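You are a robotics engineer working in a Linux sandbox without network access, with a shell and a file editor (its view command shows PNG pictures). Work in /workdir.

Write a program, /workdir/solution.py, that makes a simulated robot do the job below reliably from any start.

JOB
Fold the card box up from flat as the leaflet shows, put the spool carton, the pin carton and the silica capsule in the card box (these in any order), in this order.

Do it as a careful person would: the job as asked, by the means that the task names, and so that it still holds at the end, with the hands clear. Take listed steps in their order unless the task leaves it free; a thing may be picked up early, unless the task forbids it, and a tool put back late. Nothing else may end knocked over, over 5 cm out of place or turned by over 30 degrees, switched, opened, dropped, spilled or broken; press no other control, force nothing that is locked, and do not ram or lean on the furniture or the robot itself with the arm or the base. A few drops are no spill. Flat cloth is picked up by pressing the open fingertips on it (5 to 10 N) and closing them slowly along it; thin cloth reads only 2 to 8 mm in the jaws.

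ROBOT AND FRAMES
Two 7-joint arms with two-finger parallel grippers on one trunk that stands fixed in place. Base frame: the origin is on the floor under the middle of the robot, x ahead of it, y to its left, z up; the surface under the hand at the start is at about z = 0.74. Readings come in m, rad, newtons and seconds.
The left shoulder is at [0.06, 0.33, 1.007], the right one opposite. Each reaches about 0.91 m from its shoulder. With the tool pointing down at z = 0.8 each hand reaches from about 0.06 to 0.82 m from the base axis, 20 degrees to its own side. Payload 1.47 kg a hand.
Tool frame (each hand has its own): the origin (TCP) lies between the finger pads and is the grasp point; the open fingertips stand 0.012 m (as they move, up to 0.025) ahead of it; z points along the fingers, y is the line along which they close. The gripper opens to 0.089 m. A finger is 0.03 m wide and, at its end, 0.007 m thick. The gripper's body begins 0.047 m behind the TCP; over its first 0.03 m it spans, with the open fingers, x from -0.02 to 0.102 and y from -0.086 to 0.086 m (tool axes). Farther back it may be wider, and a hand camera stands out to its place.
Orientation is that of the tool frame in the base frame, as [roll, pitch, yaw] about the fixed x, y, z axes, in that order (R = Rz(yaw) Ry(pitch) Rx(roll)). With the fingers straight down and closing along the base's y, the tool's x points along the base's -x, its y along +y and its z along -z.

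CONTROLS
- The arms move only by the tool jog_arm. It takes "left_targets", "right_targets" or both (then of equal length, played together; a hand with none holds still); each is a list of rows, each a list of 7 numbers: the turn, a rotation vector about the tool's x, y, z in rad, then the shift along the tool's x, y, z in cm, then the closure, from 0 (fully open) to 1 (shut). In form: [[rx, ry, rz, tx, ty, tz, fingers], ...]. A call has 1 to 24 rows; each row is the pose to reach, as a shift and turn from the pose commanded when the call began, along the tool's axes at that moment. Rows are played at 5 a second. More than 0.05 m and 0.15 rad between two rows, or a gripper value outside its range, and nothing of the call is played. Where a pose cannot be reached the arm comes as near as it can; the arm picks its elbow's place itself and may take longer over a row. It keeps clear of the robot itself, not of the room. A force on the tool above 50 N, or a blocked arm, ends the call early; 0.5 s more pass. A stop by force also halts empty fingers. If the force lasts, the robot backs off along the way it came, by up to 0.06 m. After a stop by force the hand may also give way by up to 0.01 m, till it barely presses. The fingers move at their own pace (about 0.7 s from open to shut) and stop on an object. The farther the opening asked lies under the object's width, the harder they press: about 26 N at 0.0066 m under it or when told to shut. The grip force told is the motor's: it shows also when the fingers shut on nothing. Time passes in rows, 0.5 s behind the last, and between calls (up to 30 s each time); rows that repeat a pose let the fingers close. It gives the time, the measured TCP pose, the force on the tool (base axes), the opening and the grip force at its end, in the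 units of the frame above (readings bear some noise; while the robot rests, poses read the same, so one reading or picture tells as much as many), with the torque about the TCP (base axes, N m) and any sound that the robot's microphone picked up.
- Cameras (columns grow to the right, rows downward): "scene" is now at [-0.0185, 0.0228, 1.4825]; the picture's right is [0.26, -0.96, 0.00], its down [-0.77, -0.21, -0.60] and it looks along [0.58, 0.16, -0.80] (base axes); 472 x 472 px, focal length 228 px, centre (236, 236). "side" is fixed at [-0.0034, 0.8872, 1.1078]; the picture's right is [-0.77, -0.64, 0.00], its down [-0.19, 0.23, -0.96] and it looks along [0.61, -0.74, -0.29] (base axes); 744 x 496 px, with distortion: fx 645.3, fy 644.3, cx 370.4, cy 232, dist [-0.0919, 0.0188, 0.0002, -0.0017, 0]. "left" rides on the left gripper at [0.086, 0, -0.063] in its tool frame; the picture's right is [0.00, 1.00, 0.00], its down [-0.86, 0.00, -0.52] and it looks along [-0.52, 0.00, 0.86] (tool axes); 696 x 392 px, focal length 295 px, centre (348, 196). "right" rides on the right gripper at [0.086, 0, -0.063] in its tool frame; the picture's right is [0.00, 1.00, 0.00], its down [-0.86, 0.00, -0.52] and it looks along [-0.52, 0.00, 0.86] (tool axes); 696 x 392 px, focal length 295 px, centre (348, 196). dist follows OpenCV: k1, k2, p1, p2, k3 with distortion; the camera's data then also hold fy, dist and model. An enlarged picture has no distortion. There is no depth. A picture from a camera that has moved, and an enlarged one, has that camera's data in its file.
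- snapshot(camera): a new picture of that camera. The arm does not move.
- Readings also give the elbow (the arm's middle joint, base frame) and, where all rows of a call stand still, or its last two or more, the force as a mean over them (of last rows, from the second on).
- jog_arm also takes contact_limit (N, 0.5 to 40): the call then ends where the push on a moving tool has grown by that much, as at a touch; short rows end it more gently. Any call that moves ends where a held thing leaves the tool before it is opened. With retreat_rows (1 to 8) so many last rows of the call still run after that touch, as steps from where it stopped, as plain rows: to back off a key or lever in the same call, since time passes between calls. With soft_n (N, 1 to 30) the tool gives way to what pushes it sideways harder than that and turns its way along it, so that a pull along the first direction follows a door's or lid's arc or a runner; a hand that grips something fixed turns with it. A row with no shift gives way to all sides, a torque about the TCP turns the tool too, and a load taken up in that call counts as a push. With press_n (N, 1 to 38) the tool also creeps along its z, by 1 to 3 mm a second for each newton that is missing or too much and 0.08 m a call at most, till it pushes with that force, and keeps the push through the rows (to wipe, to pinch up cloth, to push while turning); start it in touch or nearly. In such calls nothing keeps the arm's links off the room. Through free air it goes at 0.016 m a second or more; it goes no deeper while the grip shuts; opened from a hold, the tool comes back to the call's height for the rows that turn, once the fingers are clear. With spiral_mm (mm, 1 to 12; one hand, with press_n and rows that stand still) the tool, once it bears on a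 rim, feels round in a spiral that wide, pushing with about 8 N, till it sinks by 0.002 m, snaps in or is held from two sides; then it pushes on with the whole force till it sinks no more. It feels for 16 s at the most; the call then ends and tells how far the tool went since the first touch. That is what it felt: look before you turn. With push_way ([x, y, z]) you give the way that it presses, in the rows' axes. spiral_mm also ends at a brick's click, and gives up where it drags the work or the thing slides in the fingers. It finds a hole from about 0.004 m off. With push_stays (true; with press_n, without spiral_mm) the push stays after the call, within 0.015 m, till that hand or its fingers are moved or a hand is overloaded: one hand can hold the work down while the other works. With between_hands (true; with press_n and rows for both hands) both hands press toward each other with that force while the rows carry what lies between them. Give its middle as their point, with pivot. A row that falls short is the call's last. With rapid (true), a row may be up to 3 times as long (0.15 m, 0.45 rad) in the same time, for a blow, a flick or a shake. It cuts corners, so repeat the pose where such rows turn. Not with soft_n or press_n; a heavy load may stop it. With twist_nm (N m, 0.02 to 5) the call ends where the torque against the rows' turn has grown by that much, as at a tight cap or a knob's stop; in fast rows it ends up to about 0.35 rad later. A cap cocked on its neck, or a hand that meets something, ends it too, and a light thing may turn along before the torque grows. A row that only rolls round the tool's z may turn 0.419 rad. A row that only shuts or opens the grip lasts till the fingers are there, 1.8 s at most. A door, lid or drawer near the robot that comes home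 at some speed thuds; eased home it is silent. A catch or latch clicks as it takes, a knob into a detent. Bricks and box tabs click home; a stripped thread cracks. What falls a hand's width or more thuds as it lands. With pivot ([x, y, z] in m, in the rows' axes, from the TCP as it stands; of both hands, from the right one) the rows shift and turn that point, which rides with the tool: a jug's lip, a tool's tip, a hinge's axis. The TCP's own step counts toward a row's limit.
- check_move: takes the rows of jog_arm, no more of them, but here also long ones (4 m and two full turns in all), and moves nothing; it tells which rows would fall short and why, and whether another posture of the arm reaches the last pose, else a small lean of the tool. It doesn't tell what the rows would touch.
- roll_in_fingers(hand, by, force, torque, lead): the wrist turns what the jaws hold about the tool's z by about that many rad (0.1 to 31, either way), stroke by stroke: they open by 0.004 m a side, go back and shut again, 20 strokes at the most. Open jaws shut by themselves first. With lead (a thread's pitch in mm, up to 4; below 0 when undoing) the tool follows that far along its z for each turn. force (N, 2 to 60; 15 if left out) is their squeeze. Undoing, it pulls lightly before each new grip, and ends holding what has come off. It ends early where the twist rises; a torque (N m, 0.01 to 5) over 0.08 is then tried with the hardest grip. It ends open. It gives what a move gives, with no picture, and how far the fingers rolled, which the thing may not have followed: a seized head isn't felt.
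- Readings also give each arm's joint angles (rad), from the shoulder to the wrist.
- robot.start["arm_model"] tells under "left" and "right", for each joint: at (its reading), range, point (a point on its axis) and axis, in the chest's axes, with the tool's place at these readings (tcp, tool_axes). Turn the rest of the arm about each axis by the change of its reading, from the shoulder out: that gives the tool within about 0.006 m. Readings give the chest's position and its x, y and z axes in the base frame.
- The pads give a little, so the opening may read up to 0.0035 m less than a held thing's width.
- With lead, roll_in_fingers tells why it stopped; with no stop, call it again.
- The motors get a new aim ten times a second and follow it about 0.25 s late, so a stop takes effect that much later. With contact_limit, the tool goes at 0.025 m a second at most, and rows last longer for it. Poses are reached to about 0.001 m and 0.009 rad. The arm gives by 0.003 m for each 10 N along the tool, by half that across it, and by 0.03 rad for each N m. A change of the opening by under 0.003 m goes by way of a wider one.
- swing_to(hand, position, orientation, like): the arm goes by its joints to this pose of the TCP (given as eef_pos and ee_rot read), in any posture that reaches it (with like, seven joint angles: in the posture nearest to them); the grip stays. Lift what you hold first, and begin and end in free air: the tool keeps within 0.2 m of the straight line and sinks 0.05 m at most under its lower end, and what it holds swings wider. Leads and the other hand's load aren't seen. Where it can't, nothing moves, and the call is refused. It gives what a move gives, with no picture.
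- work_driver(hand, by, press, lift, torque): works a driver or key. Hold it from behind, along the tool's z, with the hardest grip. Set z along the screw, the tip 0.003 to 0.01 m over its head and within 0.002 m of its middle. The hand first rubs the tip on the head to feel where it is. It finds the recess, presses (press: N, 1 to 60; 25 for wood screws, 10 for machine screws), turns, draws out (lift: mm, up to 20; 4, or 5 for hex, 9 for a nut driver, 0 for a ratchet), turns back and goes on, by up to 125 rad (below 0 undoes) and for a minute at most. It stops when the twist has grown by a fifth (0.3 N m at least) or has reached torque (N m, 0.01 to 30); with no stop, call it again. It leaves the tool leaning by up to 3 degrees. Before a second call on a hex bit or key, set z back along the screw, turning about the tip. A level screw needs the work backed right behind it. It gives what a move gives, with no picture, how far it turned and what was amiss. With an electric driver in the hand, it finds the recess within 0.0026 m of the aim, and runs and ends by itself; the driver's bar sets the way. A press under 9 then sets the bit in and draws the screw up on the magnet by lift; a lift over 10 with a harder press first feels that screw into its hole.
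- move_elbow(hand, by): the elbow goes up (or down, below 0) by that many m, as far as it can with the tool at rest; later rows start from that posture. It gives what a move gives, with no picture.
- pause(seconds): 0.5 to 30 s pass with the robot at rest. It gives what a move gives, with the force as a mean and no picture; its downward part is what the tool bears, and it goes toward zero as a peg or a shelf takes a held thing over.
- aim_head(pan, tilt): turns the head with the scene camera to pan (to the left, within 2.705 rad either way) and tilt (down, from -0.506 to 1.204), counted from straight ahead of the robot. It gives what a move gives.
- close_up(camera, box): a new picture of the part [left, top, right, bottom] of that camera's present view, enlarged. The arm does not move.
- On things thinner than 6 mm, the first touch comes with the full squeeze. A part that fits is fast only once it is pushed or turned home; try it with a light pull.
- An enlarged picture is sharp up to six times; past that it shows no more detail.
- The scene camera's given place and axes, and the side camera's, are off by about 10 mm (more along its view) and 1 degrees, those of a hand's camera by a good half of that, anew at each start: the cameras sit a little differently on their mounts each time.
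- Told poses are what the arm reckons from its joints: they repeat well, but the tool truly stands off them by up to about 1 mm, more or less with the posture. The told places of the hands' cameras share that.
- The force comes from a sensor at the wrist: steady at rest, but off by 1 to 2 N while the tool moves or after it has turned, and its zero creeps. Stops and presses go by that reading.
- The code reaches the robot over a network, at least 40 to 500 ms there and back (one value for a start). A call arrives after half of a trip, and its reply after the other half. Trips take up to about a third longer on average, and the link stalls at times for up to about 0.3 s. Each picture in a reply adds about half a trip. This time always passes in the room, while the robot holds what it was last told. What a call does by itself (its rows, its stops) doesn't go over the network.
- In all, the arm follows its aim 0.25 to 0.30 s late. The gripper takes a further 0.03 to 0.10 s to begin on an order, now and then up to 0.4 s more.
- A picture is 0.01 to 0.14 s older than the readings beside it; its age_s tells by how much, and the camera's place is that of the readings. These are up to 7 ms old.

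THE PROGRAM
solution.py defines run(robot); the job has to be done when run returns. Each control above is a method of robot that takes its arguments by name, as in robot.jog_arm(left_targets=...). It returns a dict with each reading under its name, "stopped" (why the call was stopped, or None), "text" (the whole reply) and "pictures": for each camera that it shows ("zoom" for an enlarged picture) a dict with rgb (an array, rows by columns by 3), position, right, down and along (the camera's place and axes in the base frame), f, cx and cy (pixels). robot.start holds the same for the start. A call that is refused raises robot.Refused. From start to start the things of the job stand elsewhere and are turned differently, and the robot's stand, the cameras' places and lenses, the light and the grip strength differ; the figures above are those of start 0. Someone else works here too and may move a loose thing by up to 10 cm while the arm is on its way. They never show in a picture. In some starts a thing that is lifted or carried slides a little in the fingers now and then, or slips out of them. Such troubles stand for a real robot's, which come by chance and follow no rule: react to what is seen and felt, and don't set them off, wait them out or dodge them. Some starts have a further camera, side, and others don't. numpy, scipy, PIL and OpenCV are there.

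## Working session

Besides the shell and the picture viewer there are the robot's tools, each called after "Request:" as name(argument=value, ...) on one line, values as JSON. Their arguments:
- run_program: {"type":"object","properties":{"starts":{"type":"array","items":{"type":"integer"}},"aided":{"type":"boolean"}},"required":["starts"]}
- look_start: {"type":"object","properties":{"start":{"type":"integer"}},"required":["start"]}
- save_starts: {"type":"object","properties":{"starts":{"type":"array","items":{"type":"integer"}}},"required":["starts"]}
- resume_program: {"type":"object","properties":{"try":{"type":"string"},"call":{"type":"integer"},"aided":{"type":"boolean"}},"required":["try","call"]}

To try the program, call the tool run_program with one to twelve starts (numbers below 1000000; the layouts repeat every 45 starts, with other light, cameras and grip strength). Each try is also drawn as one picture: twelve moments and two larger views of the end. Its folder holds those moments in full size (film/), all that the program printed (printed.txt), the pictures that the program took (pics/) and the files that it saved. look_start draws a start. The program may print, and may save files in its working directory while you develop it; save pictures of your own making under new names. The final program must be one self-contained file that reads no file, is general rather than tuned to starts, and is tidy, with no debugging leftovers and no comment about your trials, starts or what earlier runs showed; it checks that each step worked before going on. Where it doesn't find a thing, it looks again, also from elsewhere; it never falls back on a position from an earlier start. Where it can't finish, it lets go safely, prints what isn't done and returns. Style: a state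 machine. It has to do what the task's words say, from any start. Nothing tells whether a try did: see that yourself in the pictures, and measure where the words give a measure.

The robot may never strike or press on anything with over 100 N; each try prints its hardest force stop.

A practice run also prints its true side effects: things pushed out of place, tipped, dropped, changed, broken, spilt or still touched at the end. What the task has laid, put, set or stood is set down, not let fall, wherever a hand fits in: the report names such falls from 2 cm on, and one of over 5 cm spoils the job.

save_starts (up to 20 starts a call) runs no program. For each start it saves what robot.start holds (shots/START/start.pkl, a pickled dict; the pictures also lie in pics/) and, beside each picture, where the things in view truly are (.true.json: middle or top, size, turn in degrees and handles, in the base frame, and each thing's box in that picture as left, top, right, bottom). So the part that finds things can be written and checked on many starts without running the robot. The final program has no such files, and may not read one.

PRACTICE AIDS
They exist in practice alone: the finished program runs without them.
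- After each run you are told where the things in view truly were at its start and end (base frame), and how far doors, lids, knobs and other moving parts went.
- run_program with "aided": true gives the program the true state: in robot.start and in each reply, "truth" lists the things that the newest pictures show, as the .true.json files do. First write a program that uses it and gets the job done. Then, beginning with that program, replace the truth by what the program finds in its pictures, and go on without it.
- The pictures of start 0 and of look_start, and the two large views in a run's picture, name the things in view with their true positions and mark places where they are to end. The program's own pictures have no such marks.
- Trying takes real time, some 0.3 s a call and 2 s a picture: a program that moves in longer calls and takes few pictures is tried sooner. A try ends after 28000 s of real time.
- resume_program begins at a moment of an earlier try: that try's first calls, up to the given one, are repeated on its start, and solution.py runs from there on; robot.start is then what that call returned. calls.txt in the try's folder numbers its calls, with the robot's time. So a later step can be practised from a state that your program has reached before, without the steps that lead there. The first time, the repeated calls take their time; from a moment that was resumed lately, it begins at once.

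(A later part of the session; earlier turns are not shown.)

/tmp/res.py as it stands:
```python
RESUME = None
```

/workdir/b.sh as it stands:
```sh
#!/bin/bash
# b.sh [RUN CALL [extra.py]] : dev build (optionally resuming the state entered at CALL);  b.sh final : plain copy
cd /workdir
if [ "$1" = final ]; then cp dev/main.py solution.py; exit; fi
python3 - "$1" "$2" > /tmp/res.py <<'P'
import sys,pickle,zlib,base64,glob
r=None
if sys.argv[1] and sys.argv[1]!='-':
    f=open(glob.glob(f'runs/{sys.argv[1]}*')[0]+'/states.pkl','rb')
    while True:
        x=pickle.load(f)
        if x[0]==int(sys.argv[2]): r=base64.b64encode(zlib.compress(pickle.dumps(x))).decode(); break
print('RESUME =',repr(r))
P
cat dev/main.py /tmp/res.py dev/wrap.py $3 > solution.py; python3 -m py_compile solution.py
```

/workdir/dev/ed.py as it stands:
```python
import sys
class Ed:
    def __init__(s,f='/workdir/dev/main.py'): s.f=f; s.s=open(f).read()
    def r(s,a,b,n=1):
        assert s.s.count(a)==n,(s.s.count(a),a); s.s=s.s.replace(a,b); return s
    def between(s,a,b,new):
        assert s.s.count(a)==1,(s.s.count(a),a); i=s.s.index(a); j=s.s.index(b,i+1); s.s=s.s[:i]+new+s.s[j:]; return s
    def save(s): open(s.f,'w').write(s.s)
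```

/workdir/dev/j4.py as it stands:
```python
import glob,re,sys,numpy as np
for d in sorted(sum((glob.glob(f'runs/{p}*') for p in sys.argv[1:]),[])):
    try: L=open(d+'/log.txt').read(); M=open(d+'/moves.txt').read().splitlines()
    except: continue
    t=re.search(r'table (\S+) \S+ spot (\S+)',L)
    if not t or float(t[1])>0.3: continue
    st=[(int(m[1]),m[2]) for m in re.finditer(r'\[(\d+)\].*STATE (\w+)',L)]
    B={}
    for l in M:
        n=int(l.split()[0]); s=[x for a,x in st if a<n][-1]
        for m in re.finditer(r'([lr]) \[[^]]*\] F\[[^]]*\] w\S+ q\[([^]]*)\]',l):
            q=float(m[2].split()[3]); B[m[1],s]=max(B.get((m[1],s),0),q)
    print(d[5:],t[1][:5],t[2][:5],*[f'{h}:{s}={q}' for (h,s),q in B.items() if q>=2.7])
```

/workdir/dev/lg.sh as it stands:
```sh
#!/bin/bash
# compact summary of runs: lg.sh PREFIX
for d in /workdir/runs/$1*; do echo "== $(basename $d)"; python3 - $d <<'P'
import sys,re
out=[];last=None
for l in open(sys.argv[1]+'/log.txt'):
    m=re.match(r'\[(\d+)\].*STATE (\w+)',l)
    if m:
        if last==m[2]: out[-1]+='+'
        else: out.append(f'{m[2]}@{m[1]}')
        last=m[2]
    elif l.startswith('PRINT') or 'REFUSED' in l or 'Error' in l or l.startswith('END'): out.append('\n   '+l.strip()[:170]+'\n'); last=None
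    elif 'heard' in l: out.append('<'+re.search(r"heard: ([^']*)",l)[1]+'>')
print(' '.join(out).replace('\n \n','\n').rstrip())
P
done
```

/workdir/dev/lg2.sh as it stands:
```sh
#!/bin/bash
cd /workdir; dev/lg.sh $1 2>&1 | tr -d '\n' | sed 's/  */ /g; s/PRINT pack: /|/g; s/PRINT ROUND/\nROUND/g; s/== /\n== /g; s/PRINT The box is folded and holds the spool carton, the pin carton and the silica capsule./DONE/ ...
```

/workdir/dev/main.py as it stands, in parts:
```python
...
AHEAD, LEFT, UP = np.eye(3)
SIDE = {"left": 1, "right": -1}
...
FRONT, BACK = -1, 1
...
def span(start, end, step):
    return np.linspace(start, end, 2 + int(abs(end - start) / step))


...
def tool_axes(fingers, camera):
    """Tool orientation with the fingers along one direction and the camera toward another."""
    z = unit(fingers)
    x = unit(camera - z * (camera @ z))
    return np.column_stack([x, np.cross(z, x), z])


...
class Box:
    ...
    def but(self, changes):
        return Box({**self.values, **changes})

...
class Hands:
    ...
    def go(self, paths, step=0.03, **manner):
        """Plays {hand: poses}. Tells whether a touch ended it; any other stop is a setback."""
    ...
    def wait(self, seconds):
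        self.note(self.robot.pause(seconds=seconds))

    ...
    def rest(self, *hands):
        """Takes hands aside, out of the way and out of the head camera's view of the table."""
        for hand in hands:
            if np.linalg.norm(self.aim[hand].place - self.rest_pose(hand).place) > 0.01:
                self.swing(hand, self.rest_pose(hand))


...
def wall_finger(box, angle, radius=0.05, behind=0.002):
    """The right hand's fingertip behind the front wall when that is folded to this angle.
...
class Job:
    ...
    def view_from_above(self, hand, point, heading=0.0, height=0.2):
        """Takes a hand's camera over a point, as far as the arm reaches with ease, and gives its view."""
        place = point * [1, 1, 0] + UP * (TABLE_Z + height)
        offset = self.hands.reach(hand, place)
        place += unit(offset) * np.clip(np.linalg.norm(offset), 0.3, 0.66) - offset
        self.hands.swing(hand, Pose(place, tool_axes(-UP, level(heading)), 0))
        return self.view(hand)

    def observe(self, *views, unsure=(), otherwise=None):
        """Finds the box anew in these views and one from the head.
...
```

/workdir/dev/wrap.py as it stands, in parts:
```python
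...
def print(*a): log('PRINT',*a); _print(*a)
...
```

```bash
cd /workdir && python3 - <<'E'
import sys; sys.path.insert(0,'dev')
from ed import Ed
Ed().r('''    axes = tool_axes(forward * box.v + 0.45 * box.u - UP, box.v)
''','''    axes = tool_axes(forward * box.v + np.interp(angle, [20, 90], [0.3, 0.45]) * box.u - UP, box.v)
''').r('''        hands, wall = self.hands, ("wall", FRONT)
        hands.rest("right")
        box = self.observe(self.view_from_above("left", self.box.centre + 0.02 * AHEAD), unsure=[wall])
''','''        hands, wall, ears = self.hands, ("wall", FRONT), [("ear", end, FRONT) for end in SIDE.values()]
        hands.rest("right")
        box = self.observe(self.view_from_above("left", self.box.centre + 0.02 * AHEAD), unsure=[wall, *ears])
        if box[wall] >= 86:
            self.walls_up += 1
            return "make_room"
''').between('''        hands.wait(7)
''','''    def grip_wall''','''        self.box = box.but({wall: 90, **dict.fromkeys(ears, -32)})
        hands.wait(7)
        hands.go({"right": [wall_finger(box, angle) for angle in span(over, 65, 15)]})
        return "fold_wall"

''').r('"fold_wall": 7','"fold_wall": 12').r('([0, -0.04], [0.04, 0.12])','([0.02, -0.04], [0.04, 0.12])').save()
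E
./b.sh; python3 -c "
print([l+45*k for l,k in zip([31,32,33,38,22,19],range(400,500,11))])"
```

```text
[18031, 18527, 19023, 19523, 20002, 20494]
```

Request:
run_program(starts=[18031,18527,19023,19523,20002,20494], aided=false)

```text
start 18031: the program ran to its end; ended at 688 s after 366 calls; force stops 0; side effects: none; picture: runs/044_start18031/film.png
truly, at the start (base frame, m): card box middle [0.438, -0.131, 0.741], turned 135.0 degrees; spool carton middle [0.52, 0.276, 0.756], turned -46.0 degrees; card box inside top [0.435, -0.134, 0.743], turned 135.0 degrees; pin carton middle [0.639, -0.349, 0.756], turned 158.0 degrees; silica capsule middle [0.403, -0.392, 0.757], turned -68.0 degrees; card box left back ear middle [0.466, -0.294, 0.741], turned to 0.0 degrees (shut 90.0, open 0.0); card box right front ear middle [0.411, 0.033, 0.741], turned to 0.0 degrees (shut 90.0, open 0.0); card box right wall top middle [0.314, -0.007, 0.741], turned to 0.0 degrees (shut 90.0, open 0.0); card box right inner wall middle [0.29, 0.017, 0.741], turned to 0.0 degrees (shut 90.0, open 0.0); card box right outer wall middle [0.339, -0.032, 0.741], turned to 0.0 degrees (shut 90.0, open 0.0); card box left outer wall middle [0.537, -0.23, 0.741], turned to 0.0 degrees (shut 90.0, open 0.0); card box left wall top middle [0.562, -0.254, 0.741], turned to 0.0 degrees (shut 90.0, open 0.0); card box left inner wall middle [0.586, -0.278, 0.741], turned to 0.0 degrees (shut 90.0, open 0.0); card box back wall middle [0.369, -0.2, 0.741], turned to 0.0 degrees (shut 90.0, open 0.0); card box front wall middle [0.508, -0.061, 0.741], turned to 0.0 degrees (shut 90.0, open 0.0); card box right back ear middle [0.275, -0.104, 0.741], turned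 to 0.0 degrees (shut 90.0, open 0.0)
truly, at the end (base frame, m): card box middle [0.359, 0.043, 0.741], turned -88.0 degrees; spool carton middle [0.358, 0.091, 0.759], turned -88.0 degrees; card box inside top [0.363, 0.043, 0.743], turned -88.0 degrees; pin carton middle [0.36, -0.004, 0.759], turned 92.0 degrees; silica capsule middle [0.358, 0.045, 0.76], turned 34.0 degrees; stop post middle [0.406, 0.645, 0.786], turned -90.0 degrees; punch holder middle [0.406, 0.705, 0.76], turned -90.0 degrees; top plate middle [0.586, 0.705, 0.751], turned -90.0 degrees; card box left wall top middle [0.356, 0.148, 0.804], turned to 92.4 degrees (shut 90.0, open 0.0); card box left outer wall middle [0.356, 0.151, 0.773], turned to 89.6 degrees (shut 90.0, open 0.0); card box left front ear middle [0.318, 0.147, 0.773], turned to 89.6 degrees (shut 90.0, open 0.0); card box left back ear middle [0.394, 0.149, 0.773], turned to 89.6 degrees (shut 90.0, open 0.0); card box left inner wall middle [0.356, 0.144, 0.773], turned to 86.9 degrees (shut 90.0, open 0.0)
truly, parts that move: card box left back ear turns from 90 (shut) to 0 (open) degrees: 0 at the start, -57.6 to 154.7 on the way, 89.6 at the end; card box right front ear turns from 90 (shut) to 0 (open) degrees: 0 at the start, -58 to 152.6 on the way, 89.6 at the end; card box right wall top turns from 90 (shut) to 0 (open) degrees: 0 at the start, 0 to 90 on the way, 90 at the end; card box right inner wall turns from 90 (shut) to 0 (open) degrees: 0 at the start, 0 to 109.4 on the way, 89.4 at the end; card box right outer wall turns from 90 (shut) to 0 (open) degrees: 0 at the start, 0 to 90.4 on the way, 89.5 at the end; card box left outer wall turns from 90 (shut) to 0 (open) degrees: 0 at the start, 0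 to 90.4 on the way, 89.6 at the end; card box left wall top turns from 90 (shut) to 0 (open) degrees: 0 at the start, 0 to 92.4 on the way, 92.4 at the end; card box left inner wall turns from 90 (shut) to 0 (open) degrees: 0 at the start, 0 to 108.8 on the way, 86.9 at the end
The box is folded and holds the spool carton, the pin carton and the silica capsule.

start 18527: the program ran to its end; ended at 800 s after 371 calls; force stops 0; side effects: none; picture: runs/044_start18527/film.png
truly, at the start (base frame, m): card box middle [0.471, -0.13, 0.741], turned -142.0 degrees; spool carton middle [0.548, 0.305, 0.756], turned -52.0 degrees; card box inside top [0.474, -0.133, 0.743], turned -142.0 degrees; pin carton middle [0.379, -0.332, 0.756], turned -147.0 degrees; silica capsule middle [0.518, -0.379, 0.757], turned -89.0 degrees; card box right back ear middle [0.424, -0.289, 0.741], turned to 0.0 degrees (shut 90.0, open 0.0); card box right wall top middle [0.333, -0.236, 0.741], turned to 0.0 degrees (shut 90.0, open 0.0); card box right outer wall middle [0.36, -0.215, 0.741], turned to 0.0 degrees (shut 90.0, open 0.0); card box right inner wall middle [0.306, -0.257, 0.741], turned to 0.0 degrees (shut 90.0, open 0.0); card box back wall middle [0.531, -0.207, 0.741], turned to 0.0 degrees (shut 90.0, open 0.0); card box front wall middle [0.411, -0.052, 0.741], turned to 0.0 degrees (shut 90.0, open 0.0); card box left front ear middle [0.519, 0.029, 0.741], turned to 0.0 degrees (shut 90.0, open 0.0); card box right front ear middle [0.305, -0.135, 0.741], turned to 0.0 degrees (shut 90.0, open 0.0); card box left outer wall middle [0.582, -0.044, 0.741], turned to 0.0 degrees (shut 90.0, open 0.0); card box left wall top middle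 [0.61, -0.023, 0.741], turned to 0.0 degrees (shut 90.0, open 0.0); card box left back ear middle [0.637, -0.124, 0.741], turned to 0.0 degrees (shut 90.0, open 0.0)
truly, at the end (base frame, m): card box middle [0.366, 0.034, 0.741], turned 91.0 degrees; spool carton middle [0.367, 0.08, 0.759], turned -89.0 degrees; card box inside top [0.362, 0.034, 0.743], turned 91.0 degrees; pin carton middle [0.368, -0.013, 0.759], turned -89.0 degrees; silica capsule middle [0.366, 0.034, 0.76], turned 9.0 degrees; stop post middle [0.406, 0.645, 0.786], turned -90.0 degrees; round punch middle [0.406, 0.705, 0.767], turned -90.0 degrees; punch holder middle [0.406, 0.705, 0.76], turned -90.0 degrees; top plate middle [0.586, 0.705, 0.751], turned -90.0 degrees; card box right wall top middle [0.364, 0.14, 0.804], turned to 90.7 degrees (shut 90.0, open 0.0); card box right outer wall middle [0.364, 0.143, 0.773], turned to 89.5 degrees (shut 90.0, open 0.0); card box right back ear middle [0.327, 0.139, 0.773], turned to 89.6 degrees (shut 90.0, open 0.0); card box right inner wall middle [0.364, 0.136, 0.773], turned to 88.6 degrees (shut 90.0, open 0.0); card box right front ear middle [0.402, 0.14, 0.773], turned to 89.6 degrees (shut 90.0, open 0.0)
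truly, parts that move: card box right back ear turns from 90 (shut) to 0 (open) degrees: 0 at the start, -60.1 to 150.6 on the way, 89.6 at the end; card box right wall top turns from 90 (shut) to 0 (open) degrees: 0 at the start, 0 to 90.7 on the way, 90.7 at the end; card box right outer wall turns from 90 (shut) to 0 (open) degrees: 0 at the start, 0 to 90.4 on the way, 89.5 at the end; card box right inner wall turns from 90 (shut) to 0 (open) degrees: 0 at the start, 0 to 110.8 on the way, 88.6 at the end; card box back wall turns from 90 (shut) to 0 (open) degrees: 0 at the start, 0 to 155.5 on the way, 88.1 at the end; card box front wall turns from 90 (shut) to 0 (open) degrees: 0 at the start, 0 to 156.2 on the way, 87.3 at the end; card box left front ear turns from 90 (shut) to 0 (open) degrees: 0 at the start, -62.5 to 155.9 on the way, 89.6 at the end; card box right front ear turns from 90 (shut) to 0 (open) degrees: 0 at the start, -62.5 to 155.5 on the way, 89.6 at the end
The box is folded and holds the spool carton, the pin carton and the silica capsule.

start 19023: the program ran to its end; ended at 691 s after 374 calls; force stops 0; side effects: none; picture: runs/044_start19023/film.png
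truly, at the start (base frame, m): card box middle [0.418, 0.106, 0.741], turned 93.0 degrees; spool carton middle [0.357, 0.422, 0.756], turned -41.0 degrees; card box inside top [0.414, 0.106, 0.743], turned 93.0 degrees; pin carton middle [0.485, -0.234, 0.756], turned -35.0 degrees; silica capsule middle [0.364, -0.252, 0.757], turned 12.0 degrees; card box left inner wall middle [0.429, -0.103, 0.741], turned to 0.0 degrees (shut 90.0, open 0.0); card box left wall top middle [0.427, -0.068, 0.741], turned to 0.0 degrees (shut 90.0, open 0.0); card box left outer wall middle [0.425, -0.034, 0.741], turned to 0.0 degrees (shut 90.0, open 0.0); card box left front ear middle [0.521, -0.023, 0.741], turned to 0.0 degrees (shut 90.0, open 0.0); card box left back ear middle [0.328, -0.034, 0.741], turned to 0.0 degrees (shut 90.0, open 0.0); card box right outer wall middle [0.41, 0.246, 0.741], turned to 0.0 degrees (shut 90.0, open 0.0); card box front wall middle [0.516, 0.111, 0.741], turned to 0.0 degrees (shut 90.0, open 0.0); card box right wall top middle [0.408, 0.281, 0.741], turned to 0.0 degrees (shut 90.0, open 0.0); card box right front ear middle [0.507, 0.246, 0.741], turned to 0.0 degrees (shut 90.0, open 0.0); card box right back ear middle [0.314, 0.236, 0.741], turned to 0.0 degrees (shut 90.0, open 0.0); card box right inner wall middle [0.406, 0.315, 0.741], turned to 0.0 degrees (shut 90.0, open 0.0)
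truly, at the end (base frame, m): card box middle [0.358, 0.055, 0.741], turned -90.0 degrees; spool carton middle [0.357, 0.104, 0.759], turned -90.0 degrees; card box inside top [0.362, 0.055, 0.743], turned -90.0 degrees; pin carton middle [0.359, 0.009, 0.759], turned -90.0 degrees; silica capsule middle [0.357, 0.057, 0.76], turned 86.0 degrees; stop post middle [0.406, 0.695, 0.786], turned -90.0 degrees; round punch middle [0.406, 0.755, 0.767], turned -90.0 degrees; punch holder middle [0.406, 0.755, 0.76], turned -90.0 degrees; card box left wall top middle [0.357, 0.16, 0.804], turned to 91.8 degrees (shut 90.0, open 0.0); card box left outer wall middle [0.357, 0.164, 0.773], turned to 89.5 degrees (shut 90.0, open 0.0); card box left front ear middle [0.32, 0.16, 0.773], turned to 89.6 degrees (shut 90.0, open 0.0); top plate middle [0.586, 0.755, 0.751], turned -90.0 degrees; card box left inner wall middle [0.357, 0.156, 0.773], turned to 87.5 degrees (shut 90.0, open 0.0); card box left back ear middle [0.395, 0.16, 0.773], turned to 89.6 degrees (shut 90.0, open 0.0)
truly, parts that move: card box left inner wall turns from 90 (shut) to 0 (open) degrees: 0 at the start, 0 to 109.3 on the way, 87.5 at the end; card box left wall top turns from 90 (shut) to 0 (open) degrees: 0 at the start, 0 to 91.8 on the way, 91.8 at the end; card box left outer wall turns from 90 (shut) to 0 (open) degrees: 0 at the start, 0 to 90.4 on the way, 89.5 at the end; card box left front ear turns from 90 (shut) to 0 (open) degrees: 0 at the start, -55.9 to 151.2 on the way, 89.6 at the end; card box left back ear turns from 90 (shut) to 0 (open) degrees: 0 at the start, -55.4 to 154.8 on the way, 89.6 at the end; card box right outer wall turns from 90 (shut) to 0 (open) degrees: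 0 at the start, 0 to 90.4 on the way, 89.5 at the end; card box front wall turns from 90 (shut) to 0 (open) degrees: 0 at the start, 0 to 154.2 on the way, 87.8 at the end; card box right wall top turns from 90 (shut) to 0 (open) degrees: 0 at the start, 0 to 91.9 on the way, 91.8 at the end
The box is folded and holds the spool carton, the pin carton and the silica capsule.

start 19523: the program ran to its end; ended at 715 s after 344 calls; force stops 0; side effects: none; picture: runs/044_start19523/film.png
truly, at the start (base frame, m): card box middle [0.392, 0.086, 0.741], turned -95.0 degrees; spool carton middle [0.479, 0.474, 0.756], turned -176.0 degrees; card box inside top [0.396, 0.086, 0.743], turned -95.0 degrees; pin carton middle [0.597, -0.265, 0.756], turned 78.0 degrees; silica capsule middle [0.473, -0.35, 0.757], turned 10.0 degrees; card box left outer wall middle [0.405, 0.225, 0.741], turned to 0.0 degrees (shut 90.0, open 0.0); card box left back ear middle [0.501, 0.211, 0.741], turned to 0.0 degrees (shut 90.0, open 0.0); card box back wall middle [0.49, 0.077, 0.741], turned to 0.0 degrees (shut 90.0, open 0.0); card box left wall top middle [0.409, 0.26, 0.741], turned to 0.0 degrees (shut 90.0, open 0.0); card box right inner wall middle [0.372, -0.122, 0.741], turned to 0.0 degrees (shut 90.0, open 0.0); card box right wall top middle [0.376, -0.088, 0.741], turned to 0.0 degrees (shut 90.0, open 0.0); card box left inner wall middle [0.412, 0.294, 0.741], turned to 0.0 degrees (shut 90.0, open 0.0); card box left front ear middle [0.308, 0.229, 0.741], turned to 0.0 degrees (shut 90.0, open 0.0); card box right outer wall middle [0.379, -0.053, 0.741], turned to 0.0 degrees (shut 90.0, open 0.0); card box front wall middle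 [0.294, 0.095, 0.741], turned to 0.0 degrees (shut 90.0, open 0.0); card box right front ear middle [0.283, -0.039, 0.741], turned to 0.0 degrees (shut 90.0, open 0.0)
truly, at the end (base frame, m): card box middle [0.362, 0.044, 0.741], turned 91.0 degrees; spool carton middle [0.359, 0.091, 0.759], turned 92.0 degrees; card box inside top [0.358, 0.044, 0.743], turned 91.0 degrees; pin carton middle [0.364, -0.003, 0.759], turned 92.0 degrees; silica capsule middle [0.362, 0.045, 0.76], turned 101.0 degrees; stop post middle [0.406, 0.695, 0.786], turned -90.0 degrees; punch holder middle [0.406, 0.755, 0.76], turned -90.0 degrees; card box right wall top middle [0.36, 0.149, 0.804], turned to 91.5 degrees (shut 90.0, open 0.0); top plate middle [0.586, 0.755, 0.751], turned -90.0 degrees; card box right outer wall middle [0.36, 0.152, 0.773], turned to 89.5 degrees (shut 90.0, open 0.0); card box right back ear middle [0.322, 0.148, 0.773], turned to 89.6 degrees (shut 90.0, open 0.0); card box right inner wall middle [0.36, 0.145, 0.773], turned to 87.9 degrees (shut 90.0, open 0.0); card box right front ear middle [0.398, 0.15, 0.773], turned to 89.6 degrees (shut 90.0, open 0.0)
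truly, parts that move: card box left outer wall turns from 90 (shut) to 0 (open) degrees: 0 at the start, 0 to 90.4 on the way, 89.5 at the end; card box left back ear turns from 90 (shut) to 0 (open) degrees: 0 at the start, -59.1 to 152.2 on the way, 89.6 at the end; card box back wall turns from 90 (shut) to 0 (open) degrees: 0 at the start, 0 to 155.1 on the way, 87.9 at the end; card box left wall top turns from 90 (shut) to 0 (open) degrees: 0 at the start, 0 to 90.9 on the way, 90.8 at the end; card box right inner wall turns from 90 (shut) to 0 (open) degrees: 0 at the start, 0 to 108.7 on the way, 87.9 at the end; card box right wall top turns from 90 (shut) to 0 (open) degrees: 0 at the start, 0 to 91.5 on the way, 91.5 at the end; card box left inner wall turns from 90 (shut) to 0 (open) degrees: 0 at the start, 0 to 110 on the way, 88.5 at the end; card box left front ear turns from 90 (shut) to 0 (open) degrees: 0 at the start, -61.5 to 154.8 on the way, 89.6 at the end
The box is folded and holds the spool carton, the pin carton and the silica capsule.

start 20002: the program ran to its end; ended at 664 s after 382 calls; force stops 0; side effects: none; picture: runs/044_start20002/film.png
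truly, at the start (base frame, m): card box middle [0.469, 0.007, 0.741], turned -94.0 degrees; spool carton middle [0.396, 0.38, 0.756], turned 110.0 degrees; card box inside top [0.473, 0.007, 0.743], turned -94.0 degrees; pin carton middle [0.333, -0.285, 0.756], turned -33.0 degrees; silica capsule middle [0.664, -0.213, 0.757], turned 74.0 degrees; card box right wall top middle [0.458, -0.167, 0.741], turned to 0.0 degrees (shut 90.0, open 0.0); card box right outer wall middle [0.46, -0.132, 0.741], turned to 0.0 degrees (shut 90.0, open 0.0); card box right inner wall middle [0.456, -0.201, 0.741], turned to 0.0 degrees (shut 90.0, open 0.0); card box right front ear middle [0.364, -0.121, 0.741], turned to 0.0 degrees (shut 90.0, open 0.0); card box right back ear middle [0.557, -0.133, 0.741], turned to 0.0 degrees (shut 90.0, open 0.0); card box left outer wall middle [0.477, 0.147, 0.741], turned to 0.0 degrees (shut 90.0, open 0.0); card box left wall top middle [0.479, 0.182, 0.741], turned to 0.0 degrees (shut 90.0, open 0.0); card box left front ear middle [0.38, 0.148, 0.741], turned to 0.0 degrees (shut 90.0, open 0.0); card box left inner wall middle [0.482, 0.216, 0.741], turned to 0.0 degrees (shut 90.0, open 0.0); card box front wall middle [0.371, 0.013, 0.741], turned to 0.0 degrees (shut 90.0, open 0.0); card box left back ear middle [0.574, 0.136, 0.741], turned to 0.0 degrees (shut 90.0, open 0.0)
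truly, at the end (base frame, m): card box middle [0.369, 0.042, 0.741], turned 90.0 degrees; spool carton middle [0.368, 0.091, 0.759], turned 90.0 degrees; card box inside top [0.365, 0.042, 0.743], turned 90.0 degrees; pin carton middle [0.37, -0.004, 0.759], turned -90.0 degrees; silica capsule middle [0.369, 0.043, 0.76], turned 176.0 degrees; stop post middle [0.406, 0.645, 0.786], turned -90.0 degrees; punch holder middle [0.406, 0.705, 0.76], turned -90.0 degrees; top plate middle [0.586, 0.705, 0.751], turned -90.0 degrees; card box right wall top middle [0.369, 0.147, 0.804], turned to 91.4 degrees (shut 90.0, open 0.0); card box right outer wall middle [0.369, 0.151, 0.773], turned to 89.5 degrees (shut 90.0, open 0.0); card box right back ear middle [0.331, 0.147, 0.773], turned to 89.6 degrees (shut 90.0, open 0.0); card box right inner wall middle [0.369, 0.144, 0.773], turned to 88.0 degrees (shut 90.0, open 0.0); card box right front ear middle [0.406, 0.148, 0.773], turned to 89.6 degrees (shut 90.0, open 0.0)
truly, parts that move: card box right wall top turns from 90 (shut) to 0 (open) degrees: 0 at the start, 0 to 91.4 on the way, 91.4 at the end; card box right outer wall turns from 90 (shut) to 0 (open) degrees: 0 at the start, 0 to 90.4 on the way, 89.5 at the end; card box right inner wall turns from 90 (shut) to 0 (open) degrees: 0 at the start, 0 to 109.9 on the way, 88 at the end; card box right front ear turns from 90 (shut) to 0 (open) degrees: 0 at the start, -62.8 to 156.7 on the way, 89.6 at the end; card box right back ear turns from 90 (shut) to 0 (open) degrees: 0 at the start, -63.3 to 148.5 on the way, 89.6 at the end; card box left outer wall turns from 90 (shut) to 0 (open) degrees: 0 at the start, 0 to 90.4 on the way, 89.5 at the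 end; card box left wall top turns from 90 (shut) to 0 (open) degrees: 0 at the start, 0 to 91.4 on the way, 91.3 at the end; card box left front ear turns from 90 (shut) to 0 (open) degrees: 0 at the start, -62.8 to 155.9 on the way, 89.6 at the end
The box is folded and holds the spool carton, the pin carton and the silica capsule.

start 20494: the program ran to its end; ended at 681 s after 381 calls; force stops 0; side effects: none; picture: runs/044_start20494/film.png
truly, at the start (base frame, m): card box middle [0.647, 0.04, 0.741], turned -108.0 degrees; spool carton middle [0.635, 0.45, 0.756], turned -53.0 degrees; card box inside top [0.65, 0.039, 0.743], turned -108.0 degrees; pin carton middle [0.572, -0.258, 0.756], turned 103.0 degrees; silica capsule middle [0.787, -0.246, 0.757], turned 44.0 degrees; card box right inner wall middle [0.581, -0.159, 0.741], turned to 0.0 degrees (shut 90.0, open 0.0); card box right wall top middle [0.592, -0.126, 0.741], turned to 0.0 degrees (shut 90.0, open 0.0); card box right outer wall middle [0.603, -0.093, 0.741], turned to 0.0 degrees (shut 90.0, open 0.0); card box right front ear middle [0.513, -0.058, 0.741], turned to 0.0 degrees (shut 90.0, open 0.0); card box left front ear middle [0.597, 0.198, 0.741], turned to 0.0 degrees (shut 90.0, open 0.0); card box front wall middle [0.553, 0.071, 0.741], turned to 0.0 degrees (shut 90.0, open 0.0); card box right back ear middle [0.696, -0.118, 0.741], turned to 0.0 degrees (shut 90.0, open 0.0); card box left outer wall middle [0.69, 0.173, 0.741], turned to 0.0 degrees (shut 90.0, open 0.0); card box left wall top middle [0.701, 0.206, 0.741], turned to 0.0 degrees (shut 90.0, open 0.0); card box left inner wall middle [0.712, 0.239, 0.741], turned to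 0.0 degrees (shut 90.0, open 0.0); card box back wall middle [0.74, 0.009, 0.741], turned to 0.0 degrees (shut 90.0, open 0.0)
truly, at the end (base frame, m): card box middle [0.515, 0.037, 0.741], turned 91.0 degrees; spool carton middle [0.515, 0.085, 0.759], turned -89.0 degrees; card box inside top [0.511, 0.037, 0.743], turned 91.0 degrees; pin carton middle [0.516, -0.008, 0.759], turned 91.0 degrees; silica capsule middle [0.515, 0.038, 0.76], turned 130.0 degrees; stop post middle [0.556, 0.695, 0.786], turned -90.0 degrees; round punch middle [0.556, 0.755, 0.767], turned -90.0 degrees; punch holder middle [0.556, 0.755, 0.76], turned -90.0 degrees
truly, parts that move: card box right inner wall turns from 90 (shut) to 0 (open) degrees: 0 at the start, 0 to 110 on the way, 87.8 at the end; card box right wall top turns from 90 (shut) to 0 (open) degrees: 0 at the start, 0 to 91.5 on the way, 91.5 at the end; card box right outer wall turns from 90 (shut) to 0 (open) degrees: 0 at the start, 0 to 90.4 on the way, 89.5 at the end; card box right front ear turns from 90 (shut) to 0 (open) degrees: 0 at the start, -50 to 155.6 on the way, 89.6 at the end; card box left front ear turns from 90 (shut) to 0 (open) degrees: 0 at the start, -50 to 155.7 on the way, 89.6 at the end; card box front wall turns from 90 (shut) to 0 (open) degrees: 0 at the start, 0 to 152.5 on the way, 87.6 at the end; card box right back ear turns from 90 (shut) to 0 (open) degrees: 0 at the start, -51.1 to 149.2 on the way, 89.6 at the end; card box left outer wall turns from 90 (shut) to 0 (open) degrees: 0 at the start, 0 to 90.4 on the way, 89.5 at the end
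pack: the left hand lost what it held
The box is folded and holds the spool carton, the pin carton and the silica capsule.
```

```bash
cd /workdir; dev/lg2.sh 044 | sed 's/fold_wall@[0-9]*+ make_room@[0-9]* turn_box@[0-9]*+ fold_wall@[0-9]*+ make_room@[0-9]* fold_ear@[0-9]*++++ raise_end@[0-9]*++ /../; s/ <click, click>/c/g'; python3 dev/j4.py 044 | cut -c1-130
```

```text
== 044_start18031survey@0 make_room@27+ slide@48++ ..roll_end@238c+c+ pack@296+++ check@362 DONE END 366 688.2 real 590
== 044_start18527survey@0 make_room@27+ slide@48+++ ..roll_end@244c+c+ pack@301+++ check@367 DONE END 371 799.8 real 659
== 044_start19023survey@0 make_room@27++ slide@65+ ..roll_end@246c+c+ pack@304+++ check@370 DONE END 374 690.9 real 577
== 044_start19523survey@0 make_room@27 slide@31++ ..roll_end@217c+c+ pack@274+++ check@340 DONE END 344 714.5 real 591
== 044_start20002survey@0 make_room@27++ slide@65++ ..roll_end@253c+c+ pack@310+++ check@378 DONE END 382 664.0 real 549
== 044_start20494survey@0 make_room@27+ slide@48++ ..roll_end@237c+c+ pack@296 |left hand lost what it held pack@315+++ check@377 DONE END 381 681.0 real 577
044_start18031 0.275 0.040 r:fold_wall=2.9 l:fold_ear=3.0 r:fold_ear=2.8 l:raise_end=2.8 r:raise_end=2.7 r:roll_end=2.7 l:roll_end
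044_start18527 0.277 0.031 r:make_room=2.8 r:fold_wall=2.9 l:fold_ear=2.9 r:fold_ear=2.8 l:raise_end=2.8 r:raise_end=2.7 r:roll_en
044_start19023 0.277 0.050 r:make_room=2.8 l:make_room=2.8 r:fold_wall=2.8 l:fold_ear=3.0 r:fold_ear=2.7 l:raise_end=2.9 r:raise_e
044_start19523 0.276 0.040 r:fold_wall=2.9 l:fold_ear=3.0 r:fold_ear=2.8 l:raise_end=2.8 r:raise_end=2.7 r:roll_end=2.7 l:roll_end
044_start20002 0.277 0.040 r:make_room=2.9 l:make_room=2.7 r:fold_wall=2.9 l:fold_ear=2.9 r:fold_ear=2.8 l:raise_end=2.8 r:raise_e
```

```bash
cd /workdir && awk 'length>120' dev/main.py | wc -l && cat b.sh && ./b.sh final && cmp solution.py dev/main.py && wc -l solution.py && python3 -c "import ast;ast.parse(open('solution.py').read())" && grep -n "open(\|truth\|pickle\|imwrite\|np.save" solution.py; python3 -m pyflakes solution.py 2>&1 | head
```

```text
0
#!/bin/bash
# b.sh [RUN CALL [extra.py]] : dev build (optionally resuming the state entered at CALL);  b.sh final : plain copy
cd /workdir
if [ "$1" = final ]; then cp dev/main.py solution.py; exit; fi
python3 - "$1" "$2" > /tmp/res.py <<'P'
import sys,pickle,zlib,base64,glob
r=None
if sys.argv[1] and sys.argv[1]!='-':
    f=open(glob.glob(f'runs/{sys.argv[1]}*')[0]+'/states.pkl','rb')
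    while True:
        x=pickle.load(f)
        if x[0]==int(sys.argv[2]): r=base64.b64encode(zlib.compress(pickle.dumps(x))).decode(); break
print('RESUME =',repr(r))
P
cat dev/main.py /tmp/res.py dev/wrap.py $3 > solution.py; python3 -m py_compile solution.py
1452 solution.py
python3.13: No module named pyflakes
```

Request:
run_program(starts=[21019,22056,23093,24133,25171,26208,27245,28286,29322,30367,31405,32443], aided=false)

```text
start 21019: the program ran to its end; ended at 704 s after 391 calls; force stops 0; side effects: none; picture: runs/045_start21019/film.png
truly, at the start (base frame, m): card box middle [0.588, 0.005, 0.741], turned 79.0 degrees; spool carton middle [0.475, 0.434, 0.756], turned -23.0 degrees; card box inside top [0.584, 0.005, 0.743], turned 79.0 degrees; pin carton middle [0.583, -0.336, 0.756], turned -33.0 degrees; silica capsule middle [0.354, -0.083, 0.757], turned -94.0 degrees; card box right back ear middle [0.518, 0.155, 0.741], turned to 0.0 degrees (shut 90.0, open 0.0); card box left back ear middle [0.467, -0.11, 0.741], turned to 0.0 degrees (shut 90.0, open 0.0); card box left inner wall middle [0.548, -0.201, 0.741], turned to 0.0 degrees (shut 90.0, open 0.0); card box left wall top middle [0.555, -0.167, 0.741], turned to 0.0 degrees (shut 90.0, open 0.0); card box left outer wall middle [0.562, -0.133, 0.741], turned to 0.0 degrees (shut 90.0, open 0.0); card box back wall middle [0.492, 0.023, 0.741], turned to 0.0 degrees (shut 90.0, open 0.0); card box right outer wall middle [0.614, 0.142, 0.741], turned to 0.0 degrees (shut 90.0, open 0.0); card box right wall top middle [0.621, 0.176, 0.741], turned to 0.0 degrees (shut 90.0, open 0.0); card box right inner wall middle [0.627, 0.21, 0.741], turned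 to 0.0 degrees (shut 90.0, open 0.0); card box left front ear middle [0.658, -0.146, 0.741], turned to 0.0 degrees (shut 90.0, open 0.0); card box right front ear middle [0.708, 0.119, 0.741], turned to 0.0 degrees (shut 90.0, open 0.0)
truly, at the end (base frame, m): card box middle [0.409, 0.041, 0.741], turned -88.0 degrees; spool carton middle [0.408, 0.086, 0.759], turned -88.0 degrees; card box inside top [0.413, 0.041, 0.743], turned -88.0 degrees; pin carton middle [0.411, -0.009, 0.759], turned -88.0 degrees; silica capsule middle [0.406, 0.039, 0.76], turned -37.0 degrees; stop post middle [0.456, 0.695, 0.786], turned -90.0 degrees; round punch middle [0.456, 0.755, 0.767], turned -90.0 degrees; punch holder middle [0.456, 0.755, 0.76], turned -90.0 degrees; card box left wall top middle [0.406, 0.146, 0.804], turned to 92.5 degrees (shut 90.0, open 0.0); card box left front ear middle [0.368, 0.145, 0.773], turned to 89.6 degrees (shut 90.0, open 0.0); card box left outer wall middle [0.405, 0.149, 0.773], turned to 89.6 degrees (shut 90.0, open 0.0); card box left inner wall middle [0.406, 0.142, 0.773], turned to 86.9 degrees (shut 90.0, open 0.0); card box left back ear middle [0.444, 0.147, 0.773], turned to 89.6 degrees (shut 90.0, open 0.0)
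truly, parts that move: card box right back ear turns from 90 (shut) to 0 (open) degrees: 0 at the start, -47.4 to 152.9 on the way, 89.6 at the end; card box left back ear turns from 90 (shut) to 0 (open) degrees: 0 at the start, -47.4 to 155.2 on the way, 89.6 at the end; card box left inner wall turns from 90 (shut) to 0 (open) degrees: 0 at the start, 0 to 109.2 on the way, 86.9 at the end; card box left wall top turns from 90 (shut) to 0 (open) degrees: 0 at the start, 0 to 92.5 on the way, 92.5 at the end; card box left outer wall turns from 90 (shut) to 0 (open) degrees: 0 at the start, 0 to 90.4 on the way, 89.6 at the end; card box back wall turns from 90 (shut) to 0 (open) degrees: 0 at the start, 0 to 151.8 on the way, 87.3 at the end; card box right outer wall turns from 90 (shut) to 0 (open) degrees: 0 at the start, -0.1 to 90.4 on the way, 89.5 at the end; card box right wall top turns from 90 (shut) to 0 (open) degrees: 0 at the start, 0 to 90.6 on the way, 90.5 at the end
pack: the spool carton lies elsewhere now
The box is folded and holds the spool carton, the pin carton and the silica capsule.

start 22056: the program ran to its end; ended at 720 s after 379 calls; force stops 0; side effects: none; picture: runs/045_start22056/film.png
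truly, at the start (base frame, m): card box middle [0.577, -0.036, 0.741], turned 96.0 degrees; spool carton middle [0.444, 0.36, 0.756], turned 69.0 degrees; card box inside top [0.573, -0.037, 0.743], turned 96.0 degrees; pin carton middle [0.692, -0.352, 0.756], turned 72.0 degrees; silica capsule middle [0.372, -0.344, 0.757], turned 80.0 degrees; card box right back ear middle [0.468, 0.088, 0.741], turned to 0.0 degrees (shut 90.0, open 0.0); card box left back ear middle [0.495, -0.18, 0.741], turned to 0.0 degrees (shut 90.0, open 0.0); card box back wall middle [0.48, -0.046, 0.741], turned to 0.0 degrees (shut 90.0, open 0.0); card box right outer wall middle [0.563, 0.103, 0.741], turned to 0.0 degrees (shut 90.0, open 0.0); card box right wall top middle [0.56, 0.138, 0.741], turned to 0.0 degrees (shut 90.0, open 0.0); card box right inner wall middle [0.556, 0.172, 0.741], turned to 0.0 degrees (shut 90.0, open 0.0); card box left wall top middle [0.595, -0.21, 0.741], turned to 0.0 degrees (shut 90.0, open 0.0); card box left outer wall middle [0.592, -0.176, 0.741], turned to 0.0 degrees (shut 90.0, open 0.0); card box left inner wall middle [0.599, -0.244, 0.741], turned to 0.0 degrees (shut 90.0, open 0.0); card box right front ear middle [0.66, 0.108, 0.741], turned to 0.0 degrees (shut 90.0, open 0.0); card box left front ear middle [0.687, -0.161, 0.741], turned to 0.0 degrees (shut 90.0, open 0.0)
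truly, at the end (base frame, m): card box middle [0.418, 0.078, 0.741], turned -90.0 degrees; spool carton middle [0.418, 0.124, 0.759], turned 90.0 degrees; card box inside top [0.422, 0.078, 0.743], turned -90.0 degrees; pin carton middle [0.419, 0.031, 0.759], turned 90.0 degrees; silica capsule middle [0.418, 0.078, 0.76], turned 171.0 degrees; stop post middle [0.456, 0.595, 0.786], turned -90.0 degrees; punch holder middle [0.456, 0.655, 0.76], turned -90.0 degrees; card box left wall top middle [0.417, 0.183, 0.804], turned to 91.4 degrees (shut 90.0, open 0.0); card box left front ear middle [0.38, 0.183, 0.773], turned to 89.6 degrees (shut 90.0, open 0.0); card box left outer wall middle [0.417, 0.187, 0.773], turned to 89.5 degrees (shut 90.0, open 0.0); top plate middle [0.636, 0.655, 0.751], turned -90.0 degrees; card box left inner wall middle [0.417, 0.18, 0.773], turned to 88.0 degrees (shut 90.0, open 0.0); card box left back ear middle [0.455, 0.184, 0.773], turned to 89.6 degrees (shut 90.0, open 0.0)
truly, parts that move: card box right back ear turns from 90 (shut) to 0 (open) degrees: 0 at the start, -50.3 to 156 on the way, 89.6 at the end; card box left back ear turns from 90 (shut) to 0 (open) degrees: 0 at the start, -50.3 to 156.4 on the way, 89.6 at the end; card box back wall turns from 90 (shut) to 0 (open) degrees: 0 at the start, 0 to 152.6 on the way, 87.5 at the end; card box right outer wall turns from 90 (shut) to 0 (open) degrees: 0 at the start, 0 to 90.4 on the way, 89.5 at the end; card box right wall top turns from 90 (shut) to 0 (open) degrees: 0 at the start, 0 to 91.4 on the way, 91.4 at the end; card box right inner wall turns from 90 (shut) to 0 (open) degrees: 0 at the start, 0 to 109.1 on the way, 88 at the end; card box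 left wall top turns from 90 (shut) to 0 (open) degrees: 0 at the start, 0 to 91.4 on the way, 91.4 at the end; card box left outer wall turns from 90 (shut) to 0 (open) degrees: 0 at the start, 0 to 90.4 on the way, 89.5 at the end
pack: the right hand lost what it held
The box is folded and holds the spool carton, the pin carton and the silica capsule.

start 23093: the program ran to its end; ended at 661 s after 380 calls; force stops 0; side effects: none; picture: runs/045_start23093/film.png
truly, at the start (base frame, m): card box middle [0.582, 0.0, 0.741], turned 103.0 degrees; spool carton middle [0.497, 0.287, 0.756], turned -139.0 degrees; card box inside top [0.578, 0.0, 0.743], turned 103.0 degrees; pin carton middle [0.662, -0.347, 0.756], turned 47.0 degrees; silica capsule middle [0.433, -0.308, 0.757], turned -122.0 degrees; card box right back ear middle [0.458, 0.111, 0.741], turned to 0.0 degrees (shut 90.0, open 0.0); card box right outer wall middle [0.551, 0.137, 0.741], turned to 0.0 degrees (shut 90.0, open 0.0); card box right wall top middle [0.544, 0.171, 0.741], turned to 0.0 degrees (shut 90.0, open 0.0); card box back wall middle [0.487, -0.021, 0.741], turned to 0.0 degrees (shut 90.0, open 0.0); card box right inner wall middle [0.536, 0.205, 0.741], turned to 0.0 degrees (shut 90.0, open 0.0); card box right front ear middle [0.647, 0.153, 0.741], turned to 0.0 degrees (shut 90.0, open 0.0); card box front wall middle [0.678, 0.022, 0.741], turned to 0.0 degrees (shut 90.0, open 0.0); card box left back ear middle [0.518, -0.152, 0.741], turned to 0.0 degrees (shut 90.0, open 0.0); card box left outer wall middle [0.613, -0.136, 0.741], turned to 0.0 degrees (shut 90.0, open 0.0); card box left wall top middle [0.621, -0.17, 0.741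], turned to 0.0 degrees (shut 90.0, open 0.0); card box left inner wall middle [0.628, -0.204, 0.741], turned to 0.0 degrees (shut 90.0, open 0.0)
truly, at the end (base frame, m): card box middle [0.41, 0.043, 0.741], turned -89.0 degrees; spool carton middle [0.408, 0.09, 0.759], turned -89.0 degrees; card box inside top [0.414, 0.043, 0.743], turned -89.0 degrees; pin carton middle [0.411, -0.003, 0.759], turned 91.0 degrees; silica capsule middle [0.409, 0.044, 0.76], turned -29.0 degrees; stop post middle [0.456, 0.545, 0.786], turned -90.0 degrees; round punch middle [0.456, 0.605, 0.767], turned -90.0 degrees; punch holder middle [0.456, 0.605, 0.76], turned -90.0 degrees; top plate middle [0.636, 0.605, 0.751], turned -90.0 degrees; card box left wall top middle [0.408, 0.149, 0.804], turned to 90.4 degrees (shut 90.0, open 0.0); card box left front ear middle [0.37, 0.148, 0.773], turned to 89.6 degrees (shut 90.0, open 0.0); card box left outer wall middle [0.408, 0.152, 0.773], turned to 89.5 degrees (shut 90.0, open 0.0); card box left inner wall middle [0.408, 0.145, 0.773], turned to 88.9 degrees (shut 90.0, open 0.0); card box left back ear middle [0.446, 0.149, 0.773], turned to 89.6 degrees (shut 90.0, open 0.0)
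truly, parts that move: card box right back ear turns from 90 (shut) to 0 (open) degrees: 0 at the start, -51.4 to 155.2 on the way, 89.6 at the end; card box right outer wall turns from 90 (shut) to 0 (open) degrees: 0 at the start, 0 to 90.4 on the way, 89.5 at the end; card box right wall top turns from 90 (shut) to 0 (open) degrees: 0 at the start, 0 to 90.7 on the way, 90.7 at the end; card box back wall turns from 90 (shut) to 0 (open) degrees: 0 at the start, 0 to 152.9 on the way, 87.8 at the end; card box right inner wall turns from 90 (shut) to 0 (open) degrees: 0 at the start, 0 to 109.2 on the way, 88.7 at the end; card box right front ear turns from 90 (shut) to 0 (open) degrees: 0 at the start, -50.8 to 150.7 on the way, 89.6 at the end; card box front wall turns from 90 (shut) to 0 (open) degrees: 0 at the start, 0 to 152.7 on the way, 87.9 at the end; card box left back ear turns from 90 (shut) to 0 (open) degrees: 0 at the start, -51.4 to 154.4 on the way, 89.6 at the end
The box is folded and holds the spool carton, the pin carton and the silica capsule.

start 24133: the program ran to its end; ended at 638 s after 349 calls; force stops 0; side effects: none; picture: runs/045_start24133/film.png
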